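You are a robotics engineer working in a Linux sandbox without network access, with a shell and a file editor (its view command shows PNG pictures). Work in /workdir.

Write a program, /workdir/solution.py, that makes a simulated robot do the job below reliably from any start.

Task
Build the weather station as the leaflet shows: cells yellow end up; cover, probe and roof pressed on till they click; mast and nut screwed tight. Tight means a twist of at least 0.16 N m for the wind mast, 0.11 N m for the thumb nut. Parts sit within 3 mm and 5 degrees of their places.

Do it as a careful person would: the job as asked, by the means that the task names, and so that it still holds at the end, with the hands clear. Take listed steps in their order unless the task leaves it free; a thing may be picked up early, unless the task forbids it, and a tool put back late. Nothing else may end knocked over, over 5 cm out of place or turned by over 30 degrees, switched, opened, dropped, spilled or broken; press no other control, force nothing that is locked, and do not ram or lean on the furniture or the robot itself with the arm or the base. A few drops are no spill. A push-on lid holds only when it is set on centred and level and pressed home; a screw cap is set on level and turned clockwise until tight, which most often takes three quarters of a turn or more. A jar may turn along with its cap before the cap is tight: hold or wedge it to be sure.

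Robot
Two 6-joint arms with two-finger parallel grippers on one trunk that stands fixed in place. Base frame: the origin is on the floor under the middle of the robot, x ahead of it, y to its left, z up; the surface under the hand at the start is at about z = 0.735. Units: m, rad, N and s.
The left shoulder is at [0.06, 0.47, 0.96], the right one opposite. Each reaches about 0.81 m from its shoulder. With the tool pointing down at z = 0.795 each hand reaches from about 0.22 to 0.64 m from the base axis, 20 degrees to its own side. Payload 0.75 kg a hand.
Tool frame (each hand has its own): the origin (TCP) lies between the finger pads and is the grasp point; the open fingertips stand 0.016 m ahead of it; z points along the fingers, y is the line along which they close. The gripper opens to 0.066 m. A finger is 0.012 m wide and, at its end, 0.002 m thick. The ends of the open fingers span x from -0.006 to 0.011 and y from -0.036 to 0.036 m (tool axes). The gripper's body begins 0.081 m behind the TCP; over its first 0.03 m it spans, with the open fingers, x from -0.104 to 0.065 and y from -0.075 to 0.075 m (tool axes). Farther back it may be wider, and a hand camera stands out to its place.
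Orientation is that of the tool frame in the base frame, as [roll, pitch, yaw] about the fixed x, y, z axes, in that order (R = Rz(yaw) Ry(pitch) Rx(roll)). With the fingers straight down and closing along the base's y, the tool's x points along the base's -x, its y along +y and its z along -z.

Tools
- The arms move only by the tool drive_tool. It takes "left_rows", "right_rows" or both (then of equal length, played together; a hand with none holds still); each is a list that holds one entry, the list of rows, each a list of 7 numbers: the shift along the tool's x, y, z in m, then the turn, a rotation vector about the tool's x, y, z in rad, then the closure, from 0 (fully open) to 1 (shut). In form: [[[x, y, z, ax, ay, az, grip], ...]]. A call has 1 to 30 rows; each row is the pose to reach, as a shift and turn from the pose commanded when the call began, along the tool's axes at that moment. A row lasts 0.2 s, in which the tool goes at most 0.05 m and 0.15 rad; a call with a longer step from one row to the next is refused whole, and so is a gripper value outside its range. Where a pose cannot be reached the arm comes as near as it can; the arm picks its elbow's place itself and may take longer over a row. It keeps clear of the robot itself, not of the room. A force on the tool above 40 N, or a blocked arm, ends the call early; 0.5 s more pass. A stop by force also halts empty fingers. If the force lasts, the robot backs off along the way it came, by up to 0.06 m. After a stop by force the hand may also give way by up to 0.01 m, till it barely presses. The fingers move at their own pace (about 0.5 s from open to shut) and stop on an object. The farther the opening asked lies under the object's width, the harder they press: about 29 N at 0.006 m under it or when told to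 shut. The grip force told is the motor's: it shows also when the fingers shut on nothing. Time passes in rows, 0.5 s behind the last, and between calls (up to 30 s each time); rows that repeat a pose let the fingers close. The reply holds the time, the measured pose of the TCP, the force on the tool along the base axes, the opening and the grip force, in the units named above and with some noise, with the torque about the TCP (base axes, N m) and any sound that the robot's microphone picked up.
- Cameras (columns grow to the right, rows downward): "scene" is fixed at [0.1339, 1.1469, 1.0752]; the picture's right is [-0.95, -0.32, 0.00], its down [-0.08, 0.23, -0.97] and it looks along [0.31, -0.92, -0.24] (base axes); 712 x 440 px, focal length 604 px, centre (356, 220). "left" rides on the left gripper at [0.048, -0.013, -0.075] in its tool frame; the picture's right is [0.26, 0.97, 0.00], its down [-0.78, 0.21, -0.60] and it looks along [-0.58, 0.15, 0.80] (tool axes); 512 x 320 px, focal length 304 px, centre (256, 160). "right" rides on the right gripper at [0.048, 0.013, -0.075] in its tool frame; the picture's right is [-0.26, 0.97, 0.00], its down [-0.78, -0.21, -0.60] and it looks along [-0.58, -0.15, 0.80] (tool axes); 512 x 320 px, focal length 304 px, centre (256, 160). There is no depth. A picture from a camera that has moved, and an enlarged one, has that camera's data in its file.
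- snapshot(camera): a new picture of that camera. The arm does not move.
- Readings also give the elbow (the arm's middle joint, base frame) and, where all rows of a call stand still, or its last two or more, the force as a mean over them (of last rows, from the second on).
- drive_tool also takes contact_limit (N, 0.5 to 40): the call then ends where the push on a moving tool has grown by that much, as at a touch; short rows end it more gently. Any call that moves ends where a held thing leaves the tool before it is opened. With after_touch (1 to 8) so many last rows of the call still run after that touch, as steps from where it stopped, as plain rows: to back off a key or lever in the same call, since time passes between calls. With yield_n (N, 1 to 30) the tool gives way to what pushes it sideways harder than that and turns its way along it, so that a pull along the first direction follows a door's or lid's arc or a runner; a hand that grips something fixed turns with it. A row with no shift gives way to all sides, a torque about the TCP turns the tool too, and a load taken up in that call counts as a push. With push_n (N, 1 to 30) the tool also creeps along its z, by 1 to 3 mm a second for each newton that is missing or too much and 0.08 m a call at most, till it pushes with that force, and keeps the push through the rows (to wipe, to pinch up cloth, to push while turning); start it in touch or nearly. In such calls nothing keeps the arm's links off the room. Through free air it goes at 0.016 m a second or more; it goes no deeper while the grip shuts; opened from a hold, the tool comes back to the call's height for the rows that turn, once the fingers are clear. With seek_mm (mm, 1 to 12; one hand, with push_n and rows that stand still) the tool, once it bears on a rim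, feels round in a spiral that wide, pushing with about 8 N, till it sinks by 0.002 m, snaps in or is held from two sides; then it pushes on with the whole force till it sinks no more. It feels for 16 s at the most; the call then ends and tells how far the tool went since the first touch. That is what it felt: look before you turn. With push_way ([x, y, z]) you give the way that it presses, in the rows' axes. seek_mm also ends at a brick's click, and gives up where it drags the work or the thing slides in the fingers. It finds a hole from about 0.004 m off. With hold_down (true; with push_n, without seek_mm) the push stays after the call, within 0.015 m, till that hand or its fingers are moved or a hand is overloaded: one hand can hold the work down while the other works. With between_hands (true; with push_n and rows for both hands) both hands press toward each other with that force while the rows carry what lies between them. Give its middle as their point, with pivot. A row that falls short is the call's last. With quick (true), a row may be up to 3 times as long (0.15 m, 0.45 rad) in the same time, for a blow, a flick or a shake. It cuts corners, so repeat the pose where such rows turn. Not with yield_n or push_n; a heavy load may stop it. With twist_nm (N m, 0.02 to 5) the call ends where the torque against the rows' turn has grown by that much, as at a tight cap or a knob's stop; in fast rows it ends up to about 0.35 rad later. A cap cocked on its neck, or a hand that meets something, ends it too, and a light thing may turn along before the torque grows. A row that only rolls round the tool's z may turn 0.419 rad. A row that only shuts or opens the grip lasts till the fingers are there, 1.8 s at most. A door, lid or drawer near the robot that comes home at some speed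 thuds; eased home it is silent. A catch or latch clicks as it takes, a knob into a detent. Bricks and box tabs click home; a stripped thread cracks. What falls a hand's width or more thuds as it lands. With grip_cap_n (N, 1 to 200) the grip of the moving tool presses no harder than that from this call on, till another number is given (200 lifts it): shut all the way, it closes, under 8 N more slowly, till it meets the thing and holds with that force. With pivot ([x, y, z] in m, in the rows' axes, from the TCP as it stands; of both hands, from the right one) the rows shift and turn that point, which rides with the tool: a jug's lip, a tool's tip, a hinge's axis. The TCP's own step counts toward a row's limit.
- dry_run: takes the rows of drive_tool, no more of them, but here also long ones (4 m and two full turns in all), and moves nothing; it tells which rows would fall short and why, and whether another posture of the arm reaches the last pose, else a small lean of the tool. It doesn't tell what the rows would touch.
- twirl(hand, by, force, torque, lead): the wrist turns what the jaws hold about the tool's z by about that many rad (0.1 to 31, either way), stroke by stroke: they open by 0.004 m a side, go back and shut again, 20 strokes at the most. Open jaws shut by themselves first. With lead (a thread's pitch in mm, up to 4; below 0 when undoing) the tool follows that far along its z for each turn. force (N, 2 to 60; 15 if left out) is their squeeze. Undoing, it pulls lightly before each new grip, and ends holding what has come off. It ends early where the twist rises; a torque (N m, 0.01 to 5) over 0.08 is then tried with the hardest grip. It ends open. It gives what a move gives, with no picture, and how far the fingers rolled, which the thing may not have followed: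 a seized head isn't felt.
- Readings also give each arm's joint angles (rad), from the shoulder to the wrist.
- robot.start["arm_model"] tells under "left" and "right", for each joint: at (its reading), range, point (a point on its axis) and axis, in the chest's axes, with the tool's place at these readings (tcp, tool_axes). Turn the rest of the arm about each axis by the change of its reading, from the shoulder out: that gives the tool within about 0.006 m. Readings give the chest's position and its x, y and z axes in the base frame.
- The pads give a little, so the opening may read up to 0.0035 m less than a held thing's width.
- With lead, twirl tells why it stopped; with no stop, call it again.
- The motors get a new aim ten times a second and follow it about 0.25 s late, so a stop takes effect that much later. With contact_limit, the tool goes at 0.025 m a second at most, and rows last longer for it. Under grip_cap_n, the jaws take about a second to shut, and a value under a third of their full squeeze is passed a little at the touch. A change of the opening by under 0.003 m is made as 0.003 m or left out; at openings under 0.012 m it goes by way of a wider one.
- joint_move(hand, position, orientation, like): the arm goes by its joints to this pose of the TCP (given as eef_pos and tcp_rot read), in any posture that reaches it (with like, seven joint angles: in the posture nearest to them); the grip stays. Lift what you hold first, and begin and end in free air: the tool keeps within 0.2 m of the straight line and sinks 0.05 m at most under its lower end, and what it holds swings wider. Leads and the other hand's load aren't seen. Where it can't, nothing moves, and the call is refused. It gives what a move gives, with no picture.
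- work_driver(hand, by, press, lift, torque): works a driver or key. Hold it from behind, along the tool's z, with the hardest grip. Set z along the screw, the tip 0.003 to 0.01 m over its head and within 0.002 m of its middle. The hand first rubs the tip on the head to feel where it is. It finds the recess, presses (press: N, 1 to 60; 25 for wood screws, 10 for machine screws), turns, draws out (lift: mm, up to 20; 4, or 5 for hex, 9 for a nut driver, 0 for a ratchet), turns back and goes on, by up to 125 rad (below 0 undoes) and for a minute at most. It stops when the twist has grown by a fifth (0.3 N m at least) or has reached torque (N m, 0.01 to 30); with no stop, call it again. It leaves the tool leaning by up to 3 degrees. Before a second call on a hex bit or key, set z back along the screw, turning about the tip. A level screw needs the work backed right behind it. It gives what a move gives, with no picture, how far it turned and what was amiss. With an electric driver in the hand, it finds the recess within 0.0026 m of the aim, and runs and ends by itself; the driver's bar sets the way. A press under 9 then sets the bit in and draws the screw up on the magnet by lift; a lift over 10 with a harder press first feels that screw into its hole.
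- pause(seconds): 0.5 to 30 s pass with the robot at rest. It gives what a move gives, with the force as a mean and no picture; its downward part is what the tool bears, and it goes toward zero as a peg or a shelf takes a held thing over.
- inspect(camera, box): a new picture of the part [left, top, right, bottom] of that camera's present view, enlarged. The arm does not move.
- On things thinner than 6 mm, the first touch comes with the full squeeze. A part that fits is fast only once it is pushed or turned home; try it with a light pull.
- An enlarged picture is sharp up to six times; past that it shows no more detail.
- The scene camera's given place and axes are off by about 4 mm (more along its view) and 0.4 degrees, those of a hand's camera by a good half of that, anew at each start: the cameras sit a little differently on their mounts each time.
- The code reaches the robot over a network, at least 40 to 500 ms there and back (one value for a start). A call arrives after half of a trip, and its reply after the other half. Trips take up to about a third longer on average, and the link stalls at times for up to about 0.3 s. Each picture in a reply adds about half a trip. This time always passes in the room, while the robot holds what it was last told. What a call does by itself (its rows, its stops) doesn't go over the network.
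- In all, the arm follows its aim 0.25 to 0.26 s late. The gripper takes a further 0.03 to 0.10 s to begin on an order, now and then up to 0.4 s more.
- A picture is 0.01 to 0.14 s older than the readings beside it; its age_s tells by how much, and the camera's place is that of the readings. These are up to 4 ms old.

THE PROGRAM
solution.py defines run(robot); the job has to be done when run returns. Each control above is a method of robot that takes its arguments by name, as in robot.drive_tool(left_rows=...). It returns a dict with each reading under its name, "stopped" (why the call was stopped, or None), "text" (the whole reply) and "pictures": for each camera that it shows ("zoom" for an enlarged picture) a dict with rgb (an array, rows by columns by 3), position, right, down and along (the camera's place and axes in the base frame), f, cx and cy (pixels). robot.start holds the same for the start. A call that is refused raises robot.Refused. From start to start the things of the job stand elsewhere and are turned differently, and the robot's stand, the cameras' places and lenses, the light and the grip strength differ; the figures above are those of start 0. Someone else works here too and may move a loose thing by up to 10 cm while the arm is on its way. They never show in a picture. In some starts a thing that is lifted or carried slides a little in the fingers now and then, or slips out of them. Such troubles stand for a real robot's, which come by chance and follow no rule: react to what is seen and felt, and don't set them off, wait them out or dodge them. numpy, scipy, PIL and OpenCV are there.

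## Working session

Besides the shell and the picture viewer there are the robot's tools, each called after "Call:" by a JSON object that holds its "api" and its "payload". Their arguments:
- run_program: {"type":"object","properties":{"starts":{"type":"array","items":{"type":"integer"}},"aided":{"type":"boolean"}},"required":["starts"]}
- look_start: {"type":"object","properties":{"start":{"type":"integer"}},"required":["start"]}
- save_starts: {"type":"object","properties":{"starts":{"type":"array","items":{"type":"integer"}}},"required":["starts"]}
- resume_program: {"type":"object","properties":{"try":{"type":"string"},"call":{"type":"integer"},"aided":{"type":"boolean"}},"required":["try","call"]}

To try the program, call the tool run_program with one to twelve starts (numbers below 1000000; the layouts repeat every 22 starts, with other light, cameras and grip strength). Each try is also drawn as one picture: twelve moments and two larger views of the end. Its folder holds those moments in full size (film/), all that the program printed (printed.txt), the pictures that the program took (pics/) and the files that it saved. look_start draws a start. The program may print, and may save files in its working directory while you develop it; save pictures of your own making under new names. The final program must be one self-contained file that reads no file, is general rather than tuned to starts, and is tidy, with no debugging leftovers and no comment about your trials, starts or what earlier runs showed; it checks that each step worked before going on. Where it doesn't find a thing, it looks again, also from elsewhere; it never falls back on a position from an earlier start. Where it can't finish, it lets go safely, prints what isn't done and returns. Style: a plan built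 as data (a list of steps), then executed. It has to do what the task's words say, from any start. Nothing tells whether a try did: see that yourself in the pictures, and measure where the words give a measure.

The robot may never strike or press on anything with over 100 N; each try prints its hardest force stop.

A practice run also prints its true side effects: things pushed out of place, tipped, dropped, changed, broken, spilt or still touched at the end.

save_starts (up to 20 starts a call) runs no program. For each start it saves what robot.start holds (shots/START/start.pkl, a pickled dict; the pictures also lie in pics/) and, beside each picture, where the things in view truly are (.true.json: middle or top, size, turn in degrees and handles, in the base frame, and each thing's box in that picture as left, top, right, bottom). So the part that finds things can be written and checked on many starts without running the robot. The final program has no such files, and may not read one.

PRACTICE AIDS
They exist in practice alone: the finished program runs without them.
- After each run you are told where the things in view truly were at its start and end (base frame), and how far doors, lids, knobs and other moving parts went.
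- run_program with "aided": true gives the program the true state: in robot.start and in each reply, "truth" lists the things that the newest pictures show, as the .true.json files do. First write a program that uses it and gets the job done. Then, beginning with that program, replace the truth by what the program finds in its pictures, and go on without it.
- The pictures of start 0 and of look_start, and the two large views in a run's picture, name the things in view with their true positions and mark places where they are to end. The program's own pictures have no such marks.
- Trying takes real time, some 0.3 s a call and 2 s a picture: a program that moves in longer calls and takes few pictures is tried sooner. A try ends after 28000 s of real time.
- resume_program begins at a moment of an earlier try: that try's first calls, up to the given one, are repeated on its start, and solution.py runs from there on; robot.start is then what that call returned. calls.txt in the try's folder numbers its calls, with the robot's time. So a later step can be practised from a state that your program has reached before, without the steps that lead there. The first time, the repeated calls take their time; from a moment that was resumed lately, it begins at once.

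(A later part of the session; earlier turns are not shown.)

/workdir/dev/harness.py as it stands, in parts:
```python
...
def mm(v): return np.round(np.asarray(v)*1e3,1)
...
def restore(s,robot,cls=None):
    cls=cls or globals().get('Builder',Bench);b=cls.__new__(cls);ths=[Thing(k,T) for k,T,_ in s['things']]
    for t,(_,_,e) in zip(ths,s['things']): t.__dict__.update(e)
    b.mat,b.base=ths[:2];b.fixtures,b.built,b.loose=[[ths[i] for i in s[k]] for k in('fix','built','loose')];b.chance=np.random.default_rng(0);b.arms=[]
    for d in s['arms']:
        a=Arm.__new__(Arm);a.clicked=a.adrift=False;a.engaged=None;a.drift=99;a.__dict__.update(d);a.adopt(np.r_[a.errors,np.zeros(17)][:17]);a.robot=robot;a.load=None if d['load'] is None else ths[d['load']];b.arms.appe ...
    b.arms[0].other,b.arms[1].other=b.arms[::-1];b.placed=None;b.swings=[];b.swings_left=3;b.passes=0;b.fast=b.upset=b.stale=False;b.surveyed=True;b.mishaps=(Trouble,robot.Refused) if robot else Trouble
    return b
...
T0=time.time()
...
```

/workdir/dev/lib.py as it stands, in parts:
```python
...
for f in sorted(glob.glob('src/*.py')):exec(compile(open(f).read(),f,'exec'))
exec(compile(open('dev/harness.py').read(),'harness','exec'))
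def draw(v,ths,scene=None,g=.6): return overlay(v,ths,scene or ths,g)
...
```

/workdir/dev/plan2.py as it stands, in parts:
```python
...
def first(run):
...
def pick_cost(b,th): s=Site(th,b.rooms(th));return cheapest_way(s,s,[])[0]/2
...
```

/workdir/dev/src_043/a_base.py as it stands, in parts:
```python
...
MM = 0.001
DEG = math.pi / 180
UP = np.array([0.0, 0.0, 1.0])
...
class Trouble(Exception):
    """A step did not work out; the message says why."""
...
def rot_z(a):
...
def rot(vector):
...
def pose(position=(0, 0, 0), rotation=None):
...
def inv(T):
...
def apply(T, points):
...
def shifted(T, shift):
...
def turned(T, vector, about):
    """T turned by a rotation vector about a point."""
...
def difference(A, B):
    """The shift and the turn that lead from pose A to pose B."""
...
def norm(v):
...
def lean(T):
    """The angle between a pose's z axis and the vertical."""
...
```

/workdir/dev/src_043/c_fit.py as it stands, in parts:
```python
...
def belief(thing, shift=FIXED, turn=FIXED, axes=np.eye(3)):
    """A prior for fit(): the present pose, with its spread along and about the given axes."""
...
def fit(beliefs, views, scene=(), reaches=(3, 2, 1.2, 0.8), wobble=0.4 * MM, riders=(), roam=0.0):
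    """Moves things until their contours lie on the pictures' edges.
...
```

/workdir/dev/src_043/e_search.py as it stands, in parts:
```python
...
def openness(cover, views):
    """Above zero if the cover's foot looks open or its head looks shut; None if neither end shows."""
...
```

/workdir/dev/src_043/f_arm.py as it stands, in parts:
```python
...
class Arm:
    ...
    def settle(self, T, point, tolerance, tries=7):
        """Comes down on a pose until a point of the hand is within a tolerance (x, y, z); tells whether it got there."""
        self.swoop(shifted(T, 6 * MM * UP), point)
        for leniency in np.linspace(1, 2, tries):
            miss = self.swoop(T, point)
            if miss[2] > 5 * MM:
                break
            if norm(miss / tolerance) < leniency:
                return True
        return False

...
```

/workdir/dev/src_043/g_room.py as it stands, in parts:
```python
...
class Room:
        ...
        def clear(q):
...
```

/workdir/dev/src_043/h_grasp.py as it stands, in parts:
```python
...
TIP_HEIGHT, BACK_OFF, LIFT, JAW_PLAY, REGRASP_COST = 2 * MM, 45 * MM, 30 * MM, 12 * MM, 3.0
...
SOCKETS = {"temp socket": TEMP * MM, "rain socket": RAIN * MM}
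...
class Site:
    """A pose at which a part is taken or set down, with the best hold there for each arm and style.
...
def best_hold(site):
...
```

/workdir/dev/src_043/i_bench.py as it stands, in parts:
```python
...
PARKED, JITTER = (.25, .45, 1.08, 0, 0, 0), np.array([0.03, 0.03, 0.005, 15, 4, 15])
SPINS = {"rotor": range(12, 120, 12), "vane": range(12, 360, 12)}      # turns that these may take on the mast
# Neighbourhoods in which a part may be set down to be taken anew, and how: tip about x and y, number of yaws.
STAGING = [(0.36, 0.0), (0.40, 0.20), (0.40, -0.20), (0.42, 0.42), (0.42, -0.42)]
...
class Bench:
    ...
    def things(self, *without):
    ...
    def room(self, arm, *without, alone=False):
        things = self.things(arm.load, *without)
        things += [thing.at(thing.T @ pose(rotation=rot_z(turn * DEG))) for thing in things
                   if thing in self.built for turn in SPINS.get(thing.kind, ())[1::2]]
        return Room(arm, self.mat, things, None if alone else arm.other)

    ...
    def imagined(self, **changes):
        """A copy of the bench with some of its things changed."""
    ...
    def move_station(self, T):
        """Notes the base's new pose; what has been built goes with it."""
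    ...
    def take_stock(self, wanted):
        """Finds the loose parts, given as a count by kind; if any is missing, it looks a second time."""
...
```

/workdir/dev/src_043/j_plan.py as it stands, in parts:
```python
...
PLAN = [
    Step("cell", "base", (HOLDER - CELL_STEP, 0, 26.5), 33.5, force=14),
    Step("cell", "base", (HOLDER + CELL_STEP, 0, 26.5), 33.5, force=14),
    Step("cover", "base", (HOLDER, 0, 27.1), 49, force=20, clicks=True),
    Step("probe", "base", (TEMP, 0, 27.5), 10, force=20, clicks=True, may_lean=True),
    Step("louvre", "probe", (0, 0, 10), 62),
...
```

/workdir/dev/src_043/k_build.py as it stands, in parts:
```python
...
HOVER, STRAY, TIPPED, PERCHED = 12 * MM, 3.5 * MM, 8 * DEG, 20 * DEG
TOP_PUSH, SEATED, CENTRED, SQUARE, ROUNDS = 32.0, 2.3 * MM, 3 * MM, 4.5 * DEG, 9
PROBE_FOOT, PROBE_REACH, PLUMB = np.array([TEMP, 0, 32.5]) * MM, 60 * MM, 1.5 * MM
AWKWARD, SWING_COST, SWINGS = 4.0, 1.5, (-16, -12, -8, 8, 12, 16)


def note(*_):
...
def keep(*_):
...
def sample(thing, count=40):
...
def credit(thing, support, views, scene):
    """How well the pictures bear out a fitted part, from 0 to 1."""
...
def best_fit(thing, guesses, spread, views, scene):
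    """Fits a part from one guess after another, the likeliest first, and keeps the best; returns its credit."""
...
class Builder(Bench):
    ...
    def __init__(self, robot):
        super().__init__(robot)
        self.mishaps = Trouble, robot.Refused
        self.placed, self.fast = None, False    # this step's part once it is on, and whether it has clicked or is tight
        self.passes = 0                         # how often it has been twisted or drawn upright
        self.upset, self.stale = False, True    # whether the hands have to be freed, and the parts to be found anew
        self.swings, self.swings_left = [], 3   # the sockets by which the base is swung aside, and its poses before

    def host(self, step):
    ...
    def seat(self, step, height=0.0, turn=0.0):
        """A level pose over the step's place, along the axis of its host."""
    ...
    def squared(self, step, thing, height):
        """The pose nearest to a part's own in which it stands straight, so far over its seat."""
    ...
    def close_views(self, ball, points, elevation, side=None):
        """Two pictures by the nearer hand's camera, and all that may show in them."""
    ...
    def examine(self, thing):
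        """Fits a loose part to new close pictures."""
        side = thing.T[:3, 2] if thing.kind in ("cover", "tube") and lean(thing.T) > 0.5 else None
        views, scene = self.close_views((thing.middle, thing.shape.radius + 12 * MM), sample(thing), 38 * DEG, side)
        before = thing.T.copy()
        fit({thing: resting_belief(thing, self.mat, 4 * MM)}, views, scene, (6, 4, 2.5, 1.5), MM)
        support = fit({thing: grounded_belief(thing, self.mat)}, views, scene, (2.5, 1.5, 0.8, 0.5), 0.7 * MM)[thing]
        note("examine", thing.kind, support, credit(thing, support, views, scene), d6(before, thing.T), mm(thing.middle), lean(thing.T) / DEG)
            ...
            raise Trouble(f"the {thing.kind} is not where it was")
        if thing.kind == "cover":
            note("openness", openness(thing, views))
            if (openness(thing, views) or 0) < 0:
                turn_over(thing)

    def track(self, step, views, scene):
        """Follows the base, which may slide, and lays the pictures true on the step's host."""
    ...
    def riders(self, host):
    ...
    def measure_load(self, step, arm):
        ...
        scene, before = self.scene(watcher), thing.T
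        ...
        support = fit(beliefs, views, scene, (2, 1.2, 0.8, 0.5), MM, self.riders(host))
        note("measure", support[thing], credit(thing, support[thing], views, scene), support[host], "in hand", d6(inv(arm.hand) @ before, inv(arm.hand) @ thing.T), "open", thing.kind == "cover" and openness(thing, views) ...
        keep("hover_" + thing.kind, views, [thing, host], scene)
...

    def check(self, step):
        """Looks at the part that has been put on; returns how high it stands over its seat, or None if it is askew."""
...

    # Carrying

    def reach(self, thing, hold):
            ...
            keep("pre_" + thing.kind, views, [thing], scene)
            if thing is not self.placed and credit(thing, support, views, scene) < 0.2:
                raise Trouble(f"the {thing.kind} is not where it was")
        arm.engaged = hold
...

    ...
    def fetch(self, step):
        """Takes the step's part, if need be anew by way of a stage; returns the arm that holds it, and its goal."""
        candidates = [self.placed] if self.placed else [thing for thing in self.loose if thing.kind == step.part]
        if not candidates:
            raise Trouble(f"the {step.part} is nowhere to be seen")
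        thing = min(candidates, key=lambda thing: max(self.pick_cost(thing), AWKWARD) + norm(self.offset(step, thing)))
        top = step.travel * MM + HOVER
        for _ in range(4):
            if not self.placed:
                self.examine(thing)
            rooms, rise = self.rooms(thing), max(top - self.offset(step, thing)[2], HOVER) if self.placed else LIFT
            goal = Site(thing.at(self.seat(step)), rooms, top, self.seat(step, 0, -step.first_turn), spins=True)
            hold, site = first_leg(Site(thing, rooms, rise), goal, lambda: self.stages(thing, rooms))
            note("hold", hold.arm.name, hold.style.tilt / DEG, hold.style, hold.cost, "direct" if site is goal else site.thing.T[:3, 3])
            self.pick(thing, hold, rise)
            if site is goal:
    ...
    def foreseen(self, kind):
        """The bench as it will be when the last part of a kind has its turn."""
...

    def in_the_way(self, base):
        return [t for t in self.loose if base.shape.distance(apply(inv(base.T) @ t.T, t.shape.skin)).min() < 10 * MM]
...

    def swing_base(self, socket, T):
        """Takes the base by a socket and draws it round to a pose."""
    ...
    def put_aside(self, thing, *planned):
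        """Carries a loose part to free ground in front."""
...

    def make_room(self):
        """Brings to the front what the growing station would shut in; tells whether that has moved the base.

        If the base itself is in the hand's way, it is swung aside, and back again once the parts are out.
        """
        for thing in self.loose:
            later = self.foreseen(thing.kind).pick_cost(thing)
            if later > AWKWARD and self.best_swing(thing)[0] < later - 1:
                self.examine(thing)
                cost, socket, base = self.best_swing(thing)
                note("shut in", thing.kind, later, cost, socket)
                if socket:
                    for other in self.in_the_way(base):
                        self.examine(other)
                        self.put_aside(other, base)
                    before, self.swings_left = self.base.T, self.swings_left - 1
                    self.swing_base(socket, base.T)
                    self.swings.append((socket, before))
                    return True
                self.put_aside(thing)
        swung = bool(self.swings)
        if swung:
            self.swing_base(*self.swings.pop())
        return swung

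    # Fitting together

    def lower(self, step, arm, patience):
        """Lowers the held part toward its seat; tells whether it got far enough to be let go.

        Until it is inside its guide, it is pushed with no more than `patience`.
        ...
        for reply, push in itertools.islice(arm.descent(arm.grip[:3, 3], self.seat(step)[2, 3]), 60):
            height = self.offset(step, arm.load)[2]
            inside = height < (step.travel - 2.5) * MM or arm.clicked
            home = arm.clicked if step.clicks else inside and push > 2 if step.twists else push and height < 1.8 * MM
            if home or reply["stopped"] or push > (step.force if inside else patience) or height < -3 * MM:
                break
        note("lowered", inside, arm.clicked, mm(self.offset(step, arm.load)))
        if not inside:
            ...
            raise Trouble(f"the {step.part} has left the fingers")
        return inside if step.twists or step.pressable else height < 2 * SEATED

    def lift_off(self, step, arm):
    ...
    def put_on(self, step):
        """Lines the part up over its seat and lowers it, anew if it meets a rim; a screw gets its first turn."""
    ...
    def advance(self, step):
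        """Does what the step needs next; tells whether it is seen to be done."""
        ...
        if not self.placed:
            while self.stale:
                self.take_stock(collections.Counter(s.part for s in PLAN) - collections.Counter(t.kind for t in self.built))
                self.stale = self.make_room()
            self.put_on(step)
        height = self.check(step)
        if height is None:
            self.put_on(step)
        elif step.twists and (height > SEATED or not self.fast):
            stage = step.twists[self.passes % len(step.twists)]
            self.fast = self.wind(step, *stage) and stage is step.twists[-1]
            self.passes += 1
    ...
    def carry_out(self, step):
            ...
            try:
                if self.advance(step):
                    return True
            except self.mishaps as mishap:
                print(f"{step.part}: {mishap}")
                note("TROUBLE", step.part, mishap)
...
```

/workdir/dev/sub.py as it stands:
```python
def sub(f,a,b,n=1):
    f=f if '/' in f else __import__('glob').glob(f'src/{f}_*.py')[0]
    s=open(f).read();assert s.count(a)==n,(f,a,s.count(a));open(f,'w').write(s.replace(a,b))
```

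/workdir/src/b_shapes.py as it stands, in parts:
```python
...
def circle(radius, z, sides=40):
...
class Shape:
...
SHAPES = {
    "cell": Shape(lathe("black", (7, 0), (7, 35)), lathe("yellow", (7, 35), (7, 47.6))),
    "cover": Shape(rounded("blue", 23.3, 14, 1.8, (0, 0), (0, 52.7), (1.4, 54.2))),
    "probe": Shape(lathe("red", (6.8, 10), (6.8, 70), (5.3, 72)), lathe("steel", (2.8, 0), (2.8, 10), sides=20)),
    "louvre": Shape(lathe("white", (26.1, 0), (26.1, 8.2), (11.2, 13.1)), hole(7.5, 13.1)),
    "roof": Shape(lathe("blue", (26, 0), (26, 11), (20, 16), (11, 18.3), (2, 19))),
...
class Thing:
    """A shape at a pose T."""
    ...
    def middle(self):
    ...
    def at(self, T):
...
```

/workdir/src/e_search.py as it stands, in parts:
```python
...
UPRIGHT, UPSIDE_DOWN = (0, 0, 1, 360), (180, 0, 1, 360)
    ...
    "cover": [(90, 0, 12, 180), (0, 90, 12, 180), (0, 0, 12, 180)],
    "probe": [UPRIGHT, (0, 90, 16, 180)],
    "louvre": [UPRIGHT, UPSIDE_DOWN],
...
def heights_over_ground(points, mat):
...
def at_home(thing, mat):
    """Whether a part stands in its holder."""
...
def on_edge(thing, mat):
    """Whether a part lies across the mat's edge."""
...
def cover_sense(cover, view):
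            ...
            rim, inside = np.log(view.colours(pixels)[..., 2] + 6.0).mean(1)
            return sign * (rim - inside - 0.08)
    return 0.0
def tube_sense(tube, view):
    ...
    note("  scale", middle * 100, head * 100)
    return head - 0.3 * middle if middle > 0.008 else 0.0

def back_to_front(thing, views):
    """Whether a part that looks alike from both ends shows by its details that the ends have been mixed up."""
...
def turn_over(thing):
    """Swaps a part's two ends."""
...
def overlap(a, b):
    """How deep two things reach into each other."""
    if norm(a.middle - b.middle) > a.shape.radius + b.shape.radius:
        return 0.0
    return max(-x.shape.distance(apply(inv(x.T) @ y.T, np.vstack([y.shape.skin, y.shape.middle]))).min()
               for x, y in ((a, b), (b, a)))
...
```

```bash
cd /workdir && export OMP_NUM_THREADS=1 OPENBLAS_NUM_THREADS=1 && python3 - <<'E'
exec(open('dev/sub.py').read())
sub('e','return sign * (rim - inside - 0.08)','return sign * (rim - inside - 0.14)')
sub('e','if middle > 0.008 else','if middle > 0.012 else')
sub('k','''        if thing.kind == "cover":
            note("openness", openness(thing, views))
            if (openness(thing, views) or 0) < 0:
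                turn_over(thing)
''','''        if back_to_front(thing, views):
            note("turned over")
            turn_over(thing)
''')
sub('k',', "open", thing.kind == "cover" and openness(thing, views))',')')
sub('k','credit(thing, support, views, scene) < 0.2:\n                raise Trouble(f"the {thing.kind} is not where it was")','credit(thing, support, views, scene) < 0.07:\n                raise Trouble(f"the {thing.kind} is not where it was")')
s=open('src/k_build.py').read()
a=s.index('    def check(self, step):');b=s.index('    # Carrying')
s=s[:a]+'''    def find_placed(self, step, elevation):
        """Fits the part that has been put on to new pictures; tells whether it shows on its seat."""
        thing, host, span = self.placed, self.host(step), step.travel * MM + self.placed.shape.height
        ball = self.seat(step, span / 2 - 6 * MM)[:3, 3], max(span / 2, thing.shape.radius, 20 * MM) + 18 * MM
        expected = np.clip(self.offset(step, thing)[2], 0, step.travel * MM)
        thing.T = self.squared(step, thing, expected)
        views, scene = self.close_views(ball, sample(thing), elevation)
        self.track(step, views, scene)
        guesses = [pose((0, 0, height)) for height in np.r_[expected, np.arange(0, step.travel + 6, 6) * MM]]
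        guesses += [pose(rotation=rot_z(turn * DEG)) for turn in SPINS.get(thing.kind, ())[1:]]
        guesses += [pose((0, 0, (step.travel - 2) * MM), rot(tip)) for tip in circle(PERCHED, 0, 8)]
        spread = (1.5 * MM, 1.5 * MM, 3 * MM), (0.05, 0.05, 0.2)
        worth = best_fit(thing, self.squared(step, thing, 0.0) @ guesses, spread, views, scene)
        beliefs = {host: belief(host), thing: belief(thing, *spread)}
        fit(beliefs, views, scene, (2.5, 1.5, 0.8, 0.5), 1.5 * MM, self.riders(host))
        note("check", thing.kind, worth, mm(self.offset(step, thing)), lean(thing.T) / DEG)
        keep("done_" + thing.kind, views, [thing, host], scene)
        if back_to_front(thing, views):
            note("turned over")
            turn_over(thing)
        return worth > 0.22 and self.offset(step, thing)[2] > -2 * SEATED

    def check(self, step):
        """Returns how high the part that has been put on stands over its seat, or None if it is askew.

        What seems amiss is looked at again from higher up.
        """
        thing, askew = self.placed, None
        for elevation in (24, 38, 52):
            if self.find_placed(step, elevation * DEG):
                askew, offset = thing.T, self.offset(step, thing)
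                if max(lean(thing.T) / SQUARE, norm(offset[:2]) / CENTRED) < (2 if self.fast or step.twists else 1):
                    if not (step.clicks and self.fast):     # what has clicked keeps its slant
                        thing.T = self.squared(step, thing, offset[2] if offset[2] > SEATED else 0.0)
                    return offset[2]
        if self.fast:
            thing.T = self.squared(step, thing, 0.0)
        elif askew is None:
            self.built.remove(thing)
            self.placed = None
        else:
            thing.T = askew
            return None
        raise Trouble(f"the {thing.kind} does not show in its place")

'''+s[b:]
open('src/k_build.py','w').write(s)
sub('k','''            rooms, rise = self.rooms(thing), max(top - self.offset(step, thing)[2], HOVER) if self.placed else LIFT
''','''            sunk = top - apply(inv(self.seat(step)) @ thing.T, thing.shape.points)[:, 2].min()
            rooms, rise = self.rooms(thing), max(sunk, HOVER) if self.placed else LIFT
''')
sub('k','''        if not candidates:
            raise Trouble(f"the {step.part} is nowhere to be seen")
''','')
sub('k','''            height = self.offset(step, arm.load)[2]
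            inside = height < (step.travel - 2.5) * MM or arm.clicked
            home = arm.clicked if step.clicks else inside and push > 2 if step.twists else push and height < 1.8 * MM
            if home or reply["stopped"] or push > (step.force if inside else patience) or height < -3 * MM:
                break
''','''            *aside, height = self.offset(step, arm.load)
            if not (inside or arm.clicked) and norm(aside) > 2 * CENTRED:
                break
            inside = height < (step.travel - 2.5) * MM or arm.clicked
            home = arm.clicked if step.clicks else inside and push > 2 if step.twists else push and height < 1.8 * MM
            if home or reply["stopped"] or push > (step.force if inside else patience) or height < -3 * MM:
                break
''')
sub('k','''        return inside if step.twists or step.pressable else height < 2 * SEATED
''','''        return inside and (step.twists or step.pressable or height < 2 * SEATED)
''')
sub('k','''        if not self.placed:
            while self.stale:
                self.take_stock(collections.Counter(s.part for s in PLAN) - collections.Counter(t.kind for t in self.built))
                self.stale = self.make_room()
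            self.put_on(step)
        height = self.check(step)
''','''        while self.stale:
            self.take_stock(collections.Counter(s.part for s in PLAN) - collections.Counter(t.kind for t in self.built))
            self.stale = self.make_room()
        if not self.placed and any(thing.kind == step.part for thing in self.loose):
            self.put_on(step)
        elif not self.placed:       # a part that is nowhere else may be on its seat
            self.placed = Thing(step.part, self.seat(step))
            self.built.append(self.placed)
        height = self.check(step)
''')
sub('k','''                if self.advance(step):
                    return True
''','''                if self.advance(step):
                    self.placed.shape = HUBS.get(step.part, self.placed.shape)
                    return True
''')
sub('k','''        self.placed, self.fast = None, False
        for _ in range(ROUNDS):''','''        self.placed, self.fast, self.passes = None, False, 0
        for _ in range(ROUNDS):''')
sub('i','''SPINS = {"rotor": range(12, 120, 12), "vane": range(12, 360, 12)}      # turns that these may take on the mast
''','''# The turns that these may take on the mast, so that only their hubs are sure to stay as they were seen.
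SPINS = {"rotor": range(0, 120, 12), "vane": range(0, 360, 12)}
HUBS = {kind: Shape(*SHAPES[kind].pieces[:2]) for kind in SPINS}
''')
sub('i','''        things += [thing.at(thing.T @ pose(rotation=rot_z(turn * DEG))) for thing in things
                   if thing in self.built for turn in SPINS.get(thing.kind, ())[1::2]]
''','''        things += [Thing(thing.kind, thing.T @ pose(rotation=rot_z(turn * DEG))) for thing in things
                   if thing in self.built for turn in SPINS.get(thing.kind, ())[::2]]
''')
sub('f','''            if miss[2] > 5 * MM:
                break''','''            if miss[2] > 5 * MM or norm(miss) > 10 * MM:
                break''')
sub('dev/harness.py',"b.chance=np.random.default_rng(0);b.arms=[]","b.chance=np.random.default_rng(0);b.arms=[]\n    for t in b.built: t.shape=HUBS.get(t.kind,t.shape)")
E
cat dev/plan2.py dev/e22.py; grep -n "def swing\b" -A8 src/a_base.py; grep -n "def swing(" -A6 src/a_base.py; for d in runs/0[34]*_start*; do echo -n "${d#runs/} "; done
```

```text
exec(open('dev/lib.py').read())
import copy,re
def first(run):
    return load(min(glob.glob(f'runs/{run}/ck*.pkl'),key=lambda f:int(re.findall(r'ck(\d+)',f)[0])))
def pick_cost(b,th): s=Site(th,b.rooms(th));return cheapest_way(s,s,[])[0]/2
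if sys.argv[0].endswith('plan2.py'):
  for run in sys.argv[2:]:
    b=first(run);out=[];t0=time.time();now={id(t):pick_cost(b,t) for t in b.loose}
    for step in PLAN:
        S=b.seat(step);c=[t for t in b.loose if t.kind==step.part]
        if not c: out.append(step.part+' MISSING');b.built.append(Thing(step.part,S));continue
        th=max(c,key=lambda t:norm(t.middle-S[:3,3]));rooms=b.rooms(th)
        start=Site(th,rooms);goal=Site(th.at(S),rooms,step.travel*MM+HOVER,float(sys.argv[1])*DEG*bool(step.twists),True)
        p=cheapest_way(start,start,[])[0]/2;g=cheapest_way(goal,goal,[])[0]/2;d=cheapest_way(start,goal,[])[0]
        if d>3: out.append(f'{step.part}{np.round(th.middle[:2],2)} now {now[id(th)]:.1f} then {p:.1f} goal {g:.1f} direct {d:.1f} via {cheapest_way(start,goal,b.stages(th,rooms))[0]:.1f}')
        th.T=S;b.loose.remove(th);b.built.append(th)
    print(run,f'{time.time()-t0:.0f}s',np.round(b.base.T[:2,3],2),'\n    '+'\n    '.join(out),flush=True)
exec(open('dev/lib.py').read())
import re
def last(run): return load(max(glob.glob(f'runs/{run}/ck*.pkl'),key=lambda f:int(re.findall(r'ck(\d+)',f)[0])))
for run,k in(('043_start56',2),('043_start53',10)):
    b=last(run);step=PLAN[k];t=[x for x in b.loose if x.kind==step.part][0]
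    print(run,t.middle,t.T[:3,:3].T,'pick',b.pick_cost(t),'swing',b.best_swing(t)[:2],'base',b.base.T[:3,3])
    for o in b.things(t):
        if norm((o.middle-t.middle)[:2])<.15+o.shape.radius:
            s=Site(t,{a:b.room(a,t,o,alone=True) for a in b.arms});c,l=cheapest_way(s,s,[]);print('  without',o.kind,c/2,l and l[0][0].style)
    s=Site(t,b.rooms(t))
    for key in range(s.costs.size): s.check(key)
    for h in s.holds.values():
        if h.arm: print(h.arm.name,round(h.cost,1),h.style)
104:def swing(a, b):
105-    """The shortest rotation vector that takes direction a to direction b."""
106-    axis = np.cross(a, b)
107-    if norm(axis) < 1e-9:
108-        axis = np.cross(a, [0.6, 0.8, 0.0]) if np.dot(a, b) < 0 else axis
109-    return unit(axis) * math.atan2(norm(np.cross(a, b)), np.dot(a, b))
110-
111-
112-def heading(v):
104:def swing(a, b):
105-    """The shortest rotation vector that takes direction a to direction b."""
106-    axis = np.cross(a, b)
107-    if norm(axis) < 1e-9:
108-        axis = np.cross(a, [0.6, 0.8, 0.0]) if np.dot(a, b) < 0 else axis
109-    return unit(axis) * math.atan2(norm(np.cross(a, b)), np.dot(a, b))
110-
030_start13 030_start16 030_start2 030_start7 031_start16 031_start2 031_start4 031_start5 031_start7 031_start9 032_start16 032_start2 032_start5 032_start7 033_start2 034_start2 035_start2 036_start2 037_start2 037_start5 037_start7 038_start2 039_start22 039_start23 039_start24 039_start25 039_start26 039_start27 039_start28 039_start29 039_start30 039_start31 039_start32 039_start33 040_start0 040_start12 040_start15 040_start16 040_start2 040_start5 040_start8 040_start9 041_start27 041_start28 041_start29 041_start30 041_start32 041_start33 042_start34 042_start35 042_start36 042_start37 042_start38 042_start39 042_start40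 042_start41 043_start48 043_start49 043_start52 043_start53 043_start56 043_start57 043_start58 043_start59 043_start60 043_start61 043_start62 043_start63 
```

```bash
cd /workdir && export OMP_NUM_THREADS=1 OPENBLAS_NUM_THREADS=1 && python3 - <<'E'
exec(open('dev/sub.py').read())
sub('k','''                askew, offset = thing.T, self.offset(step, thing)
''','''                askew, offset = thing.T, self.offset(step, thing)
                if lean(thing.T) > math.pi / 2:
                    break
''')
E
python3 dev/e22.py; python3 dev/e23.py 2>&1 | tail -30
```

```text
043_start56 [0.65 0.2  0.76] [[ 0.67  0.74 -0.02]
 [ 0.02  0.01  1.  ]
 [ 0.74 -0.67 -0.01]] pick inf swing (np.float64(inf), None) base [0.55 0.05 0.74]
  without base inf []
  without rack inf []
  without leaflet inf []
  without cell inf []
  without cell inf []
  without probe 0.6463291701948725 Style(tilt=-0.4886921905584123, roll=0, span=46.6, low=0, azimuth=90, along=27, endwise=False)
  without louvre inf []
043_start53 [ 0.59 -0.11  0.76] [[ 1.    0.07 -0.02]
 [-0.07  1.    0.03]
 [ 0.02 -0.03  1.  ]] pick inf swing (np.float64(inf), None) base [0.53 0.09 0.74]
  without base inf []
  without stand inf []
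  without peg inf []
  without leaflet inf []
  without tube inf []
  without mast 0.5640296248759783 Style(tilt=0.4886921905584123, roll=0, span=52, low=21, azimuth=None, along=None, endwise=False)
  without nut inf []
  without rotor inf []
039_start23 ('tube the station is not where it was', 'shut') tube [411.  207.8 779.7] [ 29.2 213.9   0.6] lean 0 gap 153
039_start26 ('louvre the louvre is not where it was', 'examine') louvre [292.5 335.5 741.6] [49.9 48.3  2.5] lean 7 gap 136
039_start26 ('rotor the station is not where it was', 'measure') rotor [443.3 429.8 758.8] [ 6.5 -8.8 -0.4] lean 0 gap 114
039_start27 ('louvre the louvre is not where it was', 'pre') louvre [456.5 -27.6 751.3] [-29.3  54.6   0.1] lean 1 gap 15
039_start29 ('louvre the louvre is not where it was', 'pre') louvre [421.3 317.7 751.5] [ 89.2 -14.2  -0.6] lean 2 gap 64
039_start29 ('louvre the louvre is not where it was', 'pre') rotor [ 690.5 -373.1  754. ] [20.9 -8.3 -2.4] lean 7 gap 135
039_start29 ('rotor the fingers cannot get at the rotor', 'pre') rotor [ 322.1 -124.1  749.5] [-10.4  13.6  -0.3] lean 1 gap 104
039_start30 ('ring the ring is not where it was', 'pre') ring [ 420.4 -189.7  747.9] [ 50.8 -58.    0.9] lean 1 gap 17
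039_start32 ('louvre the louvre is not where it was', 'examine') louvre [639.6 135.8 752.1] [-13.3  35.4   0.1] lean 1 gap 21
039_start33 ('cover the cover is not where it was', 'pre') cover [727.9 421.2 759.4] [-286.2  193.3  -11.5] lean 88 gap 125
042_start35 ('roof the roof is not where it was', 'pre') roof [440.1 571.4 745. ] [-65.6  43.6  -0.4] lean 1 gap 110
042_start35 ('roof the roof is not where it was', 'pre') vane [650.1 -73.1 764.4] [ 13.1   0.9 -10.4] lean 82 gap -2
043_start48 ('tube the tube is not where it was', 'pre') vane [320.8 148.4 757.1] [52.5 -5.  -7.1] lean 72 gap 49
043_start48 ('tube the tube is not where it was', 'pre') vane [373.3 143.5 750. ] [-52.2   4.9   7.2] lean 3 gap 78
043_start52 ('roof the roof is not where it was', 'examine') roof [529.5 262.4 754.7] [59.5 33.3  0.1] lean 1 gap -0
043_start53 ('funnel the funnel is not where it was', 'pre') funnel [ 638.1 -130.9  760.3] [-44.2  25.1  -0.1] lean 0 gap 7
```

```bash
cd /workdir && export OMP_NUM_THREADS=1 OPENBLAS_NUM_THREADS=1 && python3 - <<'E'
exec(open('dev/sub.py').read())
s=open('src/k_build.py').read()
a=s.index('    def in_the_way(self, base):');b=s.index('    def swing_base(')
s=s[:a]+'''    def best_clearing(self, thing):
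        """The easiest way to get at a part, if need be with a neighbour put aside or the base swung round."""
        ways, others = [Clearing(self.pick_cost(thing), [], None, self.base)], [t for t in self.loose if t is not thing]
        for other in others if self.clearings_left else ():
            if norm(other.middle - thing.middle) < NEIGHBOURHOOD + other.shape.radius:
                fuss = CLEARING_COST + self.pick_cost(other) + LAYING_COST * (other.kind in ("probe", "mast"))
                cost = self.imagined(loose=[t for t in others if t is not other]).pick_cost(thing)
                ways.append(Clearing(cost + fuss, [other], None, self.base))
        for socket, angle in itertools.product(SOCKETS, SWINGS if self.clearings_left else ()):
            far_end = apply(self.base.T, [-1.35 * SOCKETS[socket], 0, 0])
            base = self.base.at(turned(self.base.T, angle * DEG * UP, far_end))
            if base.T[0, 3] < self.base.T[0, 3]:
                blockers = [t for t in self.loose if overlap(t, base) > -10 * MM]
                fuss = CLEARING_COST + abs(angle) * DEG + len(blockers)
                ways.append(Clearing(self.imagined(base=base).pick_cost(thing) + fuss, blockers, socket, base))
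        return min(ways, key=lambda way: way.cost)

'''+s[b:]
a=s.index('    def make_room(self):');b=s.index('    # Fitting together')
s=s[:a]+'''    def make_room(self):
        """Brings to the front what would be shut in at its turn; tells whether that has moved the base.

        A base that has been swung aside is swung back once the parts are out.
        """
        for thing in self.loose:
            later = self.foreseen(thing.kind).pick_cost(thing)
            if later > AWKWARD and self.best_clearing(thing).cost < later - 1:
                self.examine(thing)
                way = self.best_clearing(thing)
                note("shut in", thing.kind, later, way.cost, [t.kind for t in way.blockers], way.socket)
                self.clearings_left -= bool(way.blockers or way.socket)
                for other in way.blockers:
                    self.examine(other)
                    self.put_aside(other, way.base, thing.at(thing.T))
                if way.socket:
                    self.swings += 2 * [(way.socket, self.base.T)]      # two tries for the way back
                    self.swing_base(way.socket, way.base.T)
                    return True
                if way.blockers:
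                    return self.make_room()
                self.put_aside(thing)
        while self.swings:
            socket, before = self.swings.pop()
            if norm(difference(self.base.T, before)[:3]) > 8 * MM:
                self.swing_base(socket, before)
                return True
        return False

'''+s[b:]
s=s.replace("self.put_aside(other, way.base, thing.at(thing.T))","self.put_aside(other, way.base)")
open('src/k_build.py','w').write(s)
sub('k','''AWKWARD, SWING_COST, SWINGS = 4.0, 1.5, (-16, -12, -8, 8, 12, 16)
''','''AWKWARD, CLEARING_COST, LAYING_COST, NEIGHBOURHOOD, SWINGS = 4.0, 1.5, 5.0, 0.13, (-16, -12, -8, 8, 12, 16)

# A way to get at a part: what is put aside first, the socket by which the base is swung, and the base after that.
Clearing = collections.namedtuple("Clearing", "cost blockers socket base")
''')
sub('k','''        self.swings, self.swings_left = [], 3   # the sockets by which the base is swung aside, and its poses before
''','''        self.swings = []                        # the sockets by which the base is swung aside, and its poses before
        self.clearings_left = 5
''')
sub('dev/harness.py','b.swings_left=3','b.clearings_left=5')
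sub('e','"probe": [UPRIGHT, (0, 90, 16, 180)]','"probe": [UPRIGHT, (0, 90, 32, 360)]')
E
cat > dev/sim.py <<'E'
# planner-only simulation: sim.py SEED N run...
exec(open('dev/plan2.py').read())
LOG=[]
def note(*a): 
    if a[0] in('shut in','aside','swing'): LOG.append(' '.join(f'{x:.1f}' if isinstance(x,float) else str(x) for x in (a[:2] if a[0]!='shut in' else a)))
class Sim(Builder):
    def examine(s,t):pass
    def pick(s,t,h,rise):
        s.cur=t;s.worst=max(s.worst,(h.cost,t.kind))
        if t is s.placed: s.loose.append(s.built.pop());s.placed=None
    def set_down(s,arm,sites): s.cur.T=sites[0].thing.T;LOG.append(f'>{s.cur.kind}{np.round(s.cur.middle[:2],2)}L{lean(s.cur.T)/DEG:.0f}')
    def swing_base(s,socket,T): best_hold(Site(s.base,s.rooms(s.base),end=T,spot=socket));LOG.append('swing');s.move_station(T)
    def room_all(s):
        for _ in range(12):
            if not s.make_room():return
        raise Trouble('loop')
    def do(s,step,move=None):
        s.placed=None
        if move: move(s);s.room_all()
        s.fetch(step);t=s.cur;t.T=s.seat(step);t.shape=HUBS.get(t.kind,t.shape);s.loose.remove(t);s.built.append(t)
def sim(run):
    b=first(run);b.__class__=Sim;b.worst=(0,'');LOG.clear();return b
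def mover(rng,step):
    def f(b):
        t=min([t for t in b.loose if t.kind==step.part],key=lambda t:norm(b.offset(step,t)));T0=t.T
        for _ in range(200):
            a=rng.uniform(0,7);t.T=shifted(turned(T0,rng.uniform(-.5,.5)*UP,apply(T0,t.shape.middle)),rng.uniform(.035,.1)*np.array([math.cos(a),math.sin(a),0]))
            t.T[2,3]-=heights_over_ground(apply(t.T,t.shape.points),b.mat).min()
            if not on_edge(t,b.mat) and all(overlap(t,o)<-8*MM for o in b.things(t)): LOG.append(f'MOVED {t.kind} {np.round(T0[:2,3],2)}->{np.round(t.T[:2,3],2)}');return
        t.T=T0
    return f
if sys.argv[0].endswith('sim.py'):
  rng=np.random.default_rng(int(sys.argv[1]))
  for run in sys.argv[3:]:
    for n in range(max(1,int(sys.argv[2]))):
        b=sim(run);t0=time.time();k=rng.choice([i for i,s in enumerate(PLAN) if not any(t.kind==s.part and at_home(t,b.mat) for t in b.loose)]) if int(sys.argv[2]) else 99
        try:
            b.room_all()
            if k<99: LOG.clear()
            for i,step in enumerate(PLAN[:k+1]):
                if k<99 and i<k:
                    t=min([t for t in b.loose if t.kind==step.part],key=lambda t:norm(b.offset(step,t)));t.T=b.seat(step);b.loose.remove(t);b.built.append(t);b.worst=(0,'')
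                else: b.do(step,i==k and mover(rng,step))
            r='ok'
        except Trouble as e: r=f'FAIL {e}'
        print(run,np.round(b.base.T[:2,3],2),r,f'{time.time()-t0:.0f}s worst {b.worst[0]:.1f} {b.worst[1]} |',' | '.join(LOG),flush=True)
E
A="039_start22 039_start23 039_start24 039_start25 043_start48 043_start49 039_start28 039_start29 043_start52 043_start53"; B="039_start32 039_start33 043_start56 043_start57 043_start58 043_start59 043_start60 043_start61 043_start62 043_start63"; echo "A=\"$A\"; B=\"$B\"" > dev/AB.sh; (timeout 560 python3 dev/sim.py 0 0 $A > /tmp/s1.txt 2>&1 & timeout 560 python3 dev/sim.py 0 0 $B > /tmp/s2.txt 2>&1; wait); cat /tmp/s1.txt /tmp/s2.txt
```

```text
039_start22 [0.54 0.15] ok 51s worst 6.3 vane | >vane[0.3  0.08]L0
039_start23 [0.54 0.1 ] ok 35s worst 1.1 nut | >cover[0.34 0.31]L90 | >ring[0.36 0.  ]L0
039_start24 [0.54 0.11] ok 33s worst 1.7 roof | >cover[0.5  0.48]L90
039_start25 [0.54 0.05] ok 33s worst 1.2 vane | >cover[0.47 0.34]L90
043_start48 [0.54 0.05] ok 30s worst 3.7 vane | shut in vane inf 3.7 [] None | aside vane | >vane[0.32 0.16]L0
043_start49 [ 0.54 -0.05] ok 20s worst 1.6 vane | shut in vane inf 1.6 [] None | aside vane | >vane[ 0.3  -0.01]L0 | >cover[0.3 0.1]L90
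039_start28 [0.54 0.05] ok 24s worst 1.3 louvre | >cover[0.5  0.41]L90
039_start29 [0.53 0.06] ok 31s worst 1.2 vane | 
043_start52 [0.54 0.05] ok 87s worst 2.6 vane | shut in vane inf 17.4 ['probe', 'roof', 'louvre', 'louvre', 'louvre', 'louvre', 'cover', 'nut', 'funnel', 'ring', 'rotor', 'cell', 'cell'] temp socket | aside probe | >probe[0.34 0.5 ]L90 | aside roof | >roof[0.51 0.33]L0 | aside louvre | >louvre[0.33 0.21]L0 | aside louvre | >louvre[0.34 0.08]L0 | aside louvre | >louvre[0.35 0.33]L0 | aside louvre | >louvre[0.43 0.43]L0 | aside cover | >cover[0.49 0.55]L90 | aside nut | >nut[ 0.36 -0.03]L0 | aside funnel | >funnel[ 0.3  -0.13]L0 | aside ring | >ring[ 0.42 -0.22]L0 | aside rotor | >rotor[ 0.42 -0.44]L0 | aside cell | >cell[0.54 0.44]L0 | aside cell | >cell[0.43 0.26]L0 | swing | shut in vane inf 2.6 [] None | swing | shut in vane inf 15.4 ['probe', 'roof', 'louvre', 'louvre', 'louvre', 'cover', 'funnel', 'ring', 'rotor', 'cell', 'cell'] temp socket | aside probe | >probe[0.3  0.01]L90 | aside roof | >roof[0.51 0.33]L0 | aside louvre | >louvre[0.33 0.21]L0 | aside louvre | >louvre[0.35 0.33]L0 | aside louvre | >louvre[0.43 0.43]L0 | aside cover | >cover[0.3  0.46]L90 | aside funnel | >funnel[ 0.47 -0.33]L0 | aside ring | >ring[ 0.31 -0.11]L0 | aside rotor | >rotor[ 0.32 -0.26]L0 | aside cell | >cell[0.49 0.25]L0 | aside cell | >cell[0.43 0.24]L0 | swing | shut in vane inf 2.6 [] None | aside vane | >vane[0.56 0.56]L0 | swing | >cover[0.45 0.25]L90
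043_start53 [0.54 0.1 ] ok 69s worst 2.5 nut | shut in louvre inf 17.0 ['probe', 'roof', 'nut', 'cover', 'funnel', 'louvre', 'louvre', 'tube', 'rotor', 'louvre', 'ring', 'cell', 'cell'] temp socket | aside probe | >probe[0.44 0.43]L90 | aside roof | >roof[0.3 0.2]L0 | aside nut | >nut[ 0.37 -0.2 ]L0 | aside cover | >cover[0.3  0.05]L90 | aside funnel | >funnel[ 0.48 -0.23]L59 | aside louvre | >louvre[0.35 0.31]L0 | aside louvre | >louvre[0.5  0.34]L0 | aside tube | >tube[ 0.34 -0.08]L0 | aside rotor | >rotor[ 0.37 -0.47]L0 | aside louvre | >louvre[0.34 0.47]L0 | aside ring | >ring[ 0.44 -0.13]L0 | aside cell | >cell[0.54 0.47]L0 | aside cell | >cell[0.43 0.29]L0 | swing | shut in louvre inf 2.3 [] None | aside louvre | >louvre[0.35 0.39]L0 | swing | >cover[0.54 0.48]L90
039_start32 [0.54 0.05] ok 54s worst 2.9 cover | shut in louvre inf 2.1 [] None | aside louvre | >louvre[0.49 0.4 ]L0
039_start33 [0.59 0.05] ok 19s worst 2.3 cover | >cover[0.41 0.53]L90
043_start56 [0.55 0.05] ok 41s worst 1.3 vane | shut in cover inf 7.4 ['probe'] None | aside probe | >probe[0.35 0.52]L90 | >cover[0.34 0.25]L90
043_start57 [0.54 0.1 ] ok 40s worst 2.8 vane | shut in louvre inf 0.9 [] None | aside louvre | >louvre[0.34 0.18]L0
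043_start58 [ 0.54 -0.05] ok 18s worst 2.2 cover | >cover[0.34 0.02]L90
043_start59 [0.59 0.05] ok 17s worst 1.5 louvre | 
043_start60 [0.59 0.  ] FAIL no hand can bring the vane to its place 20s worst 1.8 cover | >cover[0.38 0.2 ]L90
043_start61 [0.55 0.05] ok 36s worst 1.4 vane | 
043_start62 [0.54 0.05] ok 33s worst 2.0 cell | >cover[0.3  0.11]L90
043_start63 [0.53 0.05] ok 46s worst 1.4 nut | 
```

```bash
cd /workdir && export OMP_NUM_THREADS=1 OPENBLAS_NUM_THREADS=1 && python3 - <<'E'
exec(open('dev/sub.py').read())
sub('e','''    """How deep two things reach into each other."""
    if norm(a.middle - b.middle) > a.shape.radius + b.shape.radius:
        return 0.0
''','''    """How deep two things reach into each other; below zero if there is a gap between them."""
    if norm(a.middle - b.middle) > a.shape.radius + b.shape.radius + 20 * MM:
        return -20 * MM
''')
E
sed -i 's/043_start60/040_start16/' dev/AB.sh; . dev/AB.sh; (timeout 570 python3 dev/sim.py 0 0 043_start52 043_start53 039_start30 039_start31 039_start26 040_start16 040_start12 042_start34 > /tmp/s1.txt 2>&1 & timeout 570 python3 dev/sim.py 1 3 $B $A > /tmp/s2.txt 2>&1; wait); cat /tmp/s1.txt; cut -c1-250 /tmp/s2.txt
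```

```text
043_start52 [0.54 0.05] ok 35s worst 2.6 vane | shut in vane inf 4.4 [] temp socket | swing | shut in vane inf 2.6 [] None | aside vane | >vane[0.3  0.04]L0 | swing | >cover[0.34 0.2 ]L90
043_start53 [0.54 0.1 ] ok 43s worst 2.3 louvre | shut in louvre inf 4.0 [] temp socket | swing | shut in louvre inf 2.3 [] None | aside louvre | >louvre[0.44 0.43]L0 | swing | >cover[ 0.33 -0.01]L90
039_start30 [0.54 0.05] ok 31s worst 2.5 vane | shut in vane inf 4.3 [] temp socket | swing | shut in vane inf 2.5 [] None | aside vane | >vane[0.3  0.04]L0 | swing
039_start31 [0.54 0.1 ] ok 44s worst 2.2 louvre | shut in louvre inf 3.9 [] temp socket | swing | shut in louvre inf 2.2 [] None | aside louvre | >louvre[0.3 0.2]L0 | swing | >cover[ 0.33 -0.01]L90
039_start26 [0.54 0.05] ok 32s worst 1.9 vane | shut in vane inf 3.5 [] temp socket | swing | shut in vane inf 1.9 [] None | aside vane | >vane[0.3  0.15]L0 | swing
040_start16 [0.59 0.  ] ok 26s worst 4.1 cover | >cover[0.38 0.44]L90
040_start12 [0.55 0.05] ok 39s worst 1.2 vane | shut in cover inf 7.4 ['probe'] None | aside probe | >probe[0.35 0.52]L90 | >cover[0.34 0.25]L90
042_start34 [0.55 0.05] FAIL no hand can bring the vane to its place 36s worst 0.9 louvre | shut in cover inf 7.4 ['probe'] None | aside probe | >probe[0.35 0.52]L90 | >cover[0.34 0.25]L90
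039_start32 [0.54 0.05] ok 17s worst 0.1 louvre | MOVED louvre [0.49 0.4 ]->[0.58 0.43]
039_start32 [0.54 0.05] ok 16s worst 0.1 louvre | MOVED louvre [0.49 0.4 ]->[0.45 0.41]
039_start32 [0.54 0.05] ok 16s worst 1.4 ring | MOVED ring [ 0.53 -0.34]->[ 0.46 -0.39]
039_start33 [0.59 0.05] ok 1s worst 1.0 rotor | MOVED rotor [ 0.68 -0.35]->[ 0.66 -0.31]
039_start33 [0.59 0.05] ok 3s worst 0.2 louvre | MOVED louvre [0.52 0.45]->[0.53 0.53]
039_start33 [0.59 0.05] ok 3s worst 0.2 louvre | MOVED louvre [0.52 0.45]->[0.48 0.54]
043_start56 [0.55 0.05] ok 30s worst 0.7 mast | MOVED funnel [ 0.58 -0.24]->[ 0.61 -0.17] | shut in funnel inf 7.0 ['mast'] None | aside mast | >mast[0.3  0.01]L94
043_start56 [0.55 0.05] ok 10s worst 0.7 nut | MOVED nut [ 0.46 -0.04]->[ 0.44 -0.08]
043_start56 [0.55 0.05] ok 10s worst 0.1 funnel | MOVED funnel [ 0.58 -0.24]->[ 0.51 -0.24]
043_start57 [0.54 0.1 ] ok 10s worst 0.5 louvre | MOVED louvre [0.3  0.47]->[0.34 0.46]
043_start57 [0.54 0.1 ] ok 15s worst 0.8 louvre | MOVED louvre [0.34 0.18]->[0.26 0.15]
043_start57 [0.54 0.1 ] ok 6s worst 1.4 rotor | MOVED rotor [ 0.59 -0.33]->[ 0.65 -0.39]
043_start58 [ 0.54 -0.05] ok 7s worst 0.4 louvre | MOVED louvre [0.59 0.32]->[0.57 0.23]
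043_start58 [ 0.54 -0.05] ok 6s worst 2.3 cover | MOVED cover [0.68 0.26]->[0.73 0.34] | >cover[0.34 0.02]L90
043_start58 [ 0.54 -0.05] ok 4s worst 0.4 rotor | MOVED rotor [ 0.61 -0.45]->[ 0.6  -0.53]
043_start59 [0.59 0.05] ok 3s worst 0.2 louvre | MOVED louvre [0.61 0.4 ]->[0.61 0.44]
043_start59 [0.59 0.05] FAIL no hand can bring the rotor to its place 1s worst 0.0  | MOVED rotor [ 0.73 -0.34]->[ 0.81 -0.36]
043_start59 [0.59 0.05] ok 1s worst 0.8 ring | MOVED ring [ 0.48 -0.34]->[ 0.52 -0.3 ]
040_start16 [0.59 0.  ] ok 15s worst 2.0 louvre | MOVED louvre [ 0.5 -0. ]->[0.5  0.05]
040_start16 [0.59 0.  ] ok 17s worst 0.4 cell | MOVED cell [0.53 0.26]->[0.58 0.2 ]
040_start16 [0.59 0.  ] ok 13s worst 0.3 funnel | MOVED funnel [ 0.45 -0.11]->[ 0.5  -0.09]
043_start61 [0.55 0.05] ok 6s worst 0.9 roof | MOVED roof [0.64 0.57]->[0.7  0.64]
043_start61 [0.55 0.05] ok 3s worst 0.7 nut | MOVED nut [ 0.46 -0.3 ]->[ 0.49 -0.33]
043_start61 [0.55 0.05] ok 9s worst 0.1 louvre | MOVED louvre [0.4  0.16]->[0.45 0.19]
043_start62 [0.54 0.05] ok 5s worst 0.5 tube | MOVED tube [ 0.32 -0.02]->[0.24 0.03]
043_start62 [0.54 0.05] ok 5s worst 0.9 ring | MOVED ring [ 0.59 -0.21]->[ 0.6  -0.26]
043_start62 [0.54 0.05] ok 13s worst 2.7 cell | MOVED cell [0.65 0.48]->[0.74 0.52] | >cell[0.35 0.21]L90
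043_start63 [0.53 0.05] ok 10s worst 0.1 louvre | MOVED louvre [0.68 0.37]->[0.78 0.38]
043_start63 [0.53 0.05] ok 6s worst 0.9 rotor | MOVED rotor [ 0.68 -0.34]->[ 0.7  -0.38]
043_start63 [0.53 0.05] ok 16s worst 0.1 louvre | MOVED louvre [0.39 0.11]->[0.44 0.11]
039_start22 [0.54 0.15] ok 14s worst 1.2 louvre | MOVED louvre [0.49 0.54]->[0.47 0.61]
039_start22 [0.54 0.15] ok 6s worst 1.1 nut | MOVED nut [ 0.4  -0.06]->[ 0.44 -0.09]
039_start22 [0.54 0.15] ok 6s worst 0.7 nut | MOVED nut [ 0.4  -0.06]->[ 0.45 -0.05]
039_start23 [0.54 0.1 ] ok 2s worst 1.0 rotor | MOVED rotor [ 0.62 -0.28]->[ 0.64 -0.24]
039_start23 [0.54 0.1 ] ok 2s worst 0.9 rotor | MOVED rotor [ 0.62 -0.28]->[ 0.58 -0.27]
039_start23 [0.54 0.1 ] ok 5s worst 0.9 cover | MOVED cover [0.63 0.51]->[0.7  0.45] | >cover[0.34 0.31]L90
039_start24 [0.54 0.11] ok 7s worst 1.2 cell | MOVED cell [0.68 0.37]->[0.75 0.4 ]
039_start24 [0.54 0.11] ok 2s worst 0.3 funnel | MOVED funnel [ 0.47 -0.15]->[ 0.42 -0.2 ]
039_start24 [0.54 0.11] ok 9s worst 0.1 louvre | MOVED louvre [0.43 0.3 ]->[0.36 0.33]
039_start25 [0.54 0.05] ok 7s worst 0.1 louvre | MOVED louvre [0.6  0.46]->[0.58 0.42]
039_start25 [0.54 0.05] ok 3s worst 0.9 ring | MOVED ring [ 0.59 -0.21]->[ 0.61 -0.18]
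039_start25 [0.54 0.05] ok 5s worst 1.8 cover | MOVED cover [0.67 0.43]->[0.71 0.45] | >cover[0.47 0.34]L90
043_start48 [0.54 0.05] ok 11s worst 0.4 louvre | MOVED louvre [0.7  0.51]->[0.66 0.59]
043_start48 [0.54 0.05] ok 14s worst 0.2 louvre | MOVED louvre [0.55 0.33]->[0.5  0.32]
043_start48 [0.54 0.05] ok 13s worst 0.8 louvre | MOVED louvre [0.29 0.34]->[0.27 0.4 ]
043_start49 [ 0.54 -0.05] ok 4s worst 0.4 rotor | MOVED rotor [ 0.53 -0.48]->[ 0.5  -0.42]
043_start49 [ 0.54 -0.05] ok 4s worst 0.4 rotor | MOVED rotor [ 0.53 -0.48]->[ 0.6  -0.53]
043_start49 [ 0.54 -0.05] ok 7s worst 0.1 louvre | MOVED louvre [0.45 0.2 ]->[0.48 0.26]
039_start28 [0.54 0.05] ok 8s worst 0.2 cell | MOVED cell [0.53 0.37]->[0.49 0.39]
039_start28 [0.54 0.05] ok 4s worst 0.2 tube | MOVED tube [ 0.55 -0.42]->[ 0.6  -0.35]
039_start28 [0.54 0.05] ok 6s worst 0.3 roof | MOVED roof [0.39 0.25]->[0.32 0.3 ]
039_start29 [0.53 0.06] ok 2s worst 1.7 rotor | MOVED rotor [ 0.7  -0.38]->[ 0.75 -0.35]
039_start29 [0.53 0.06] ok 3s worst 0.1 funnel | MOVED funnel [ 0.49 -0.4 ]->[ 0.48 -0.44]
039_start29 [0.53 0.06] ok 6s worst 0.1 louvre | MOVED louvre [0.42 0.32]->[0.47 0.35]
043_start52 [0.54 0.05] ok 15s worst 0.3 cell | MOVED cell [0.59 0.4 ]->[0.54 0.39]
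043_start52 [0.54 0.05] ok 12s worst 0.6 ring | MOVED ring [ 0.42 -0.19]->[ 0.49 -0.16]
043_start52 [0.54 0.05] ok 11s worst 0.7 nut | MOVED nut [ 0.46 -0.29]->[ 0.48 -0.34]
043_start53 [0.54 0.1 ] ok 18s worst 0.3 louvre | MOVED louvre [0.41 0.28]->[0.36 0.25]
043_start53 [0.54 0.1 ] ok 19s worst 0.1 roof | MOVED roof [0.47 0.52]->[0.48 0.56]
043_start53 [0.54 0.1 ] ok 15s worst 0.9 nut | MOVED nut [ 0.47 -0.21]->[ 0.49 -0.25]
```

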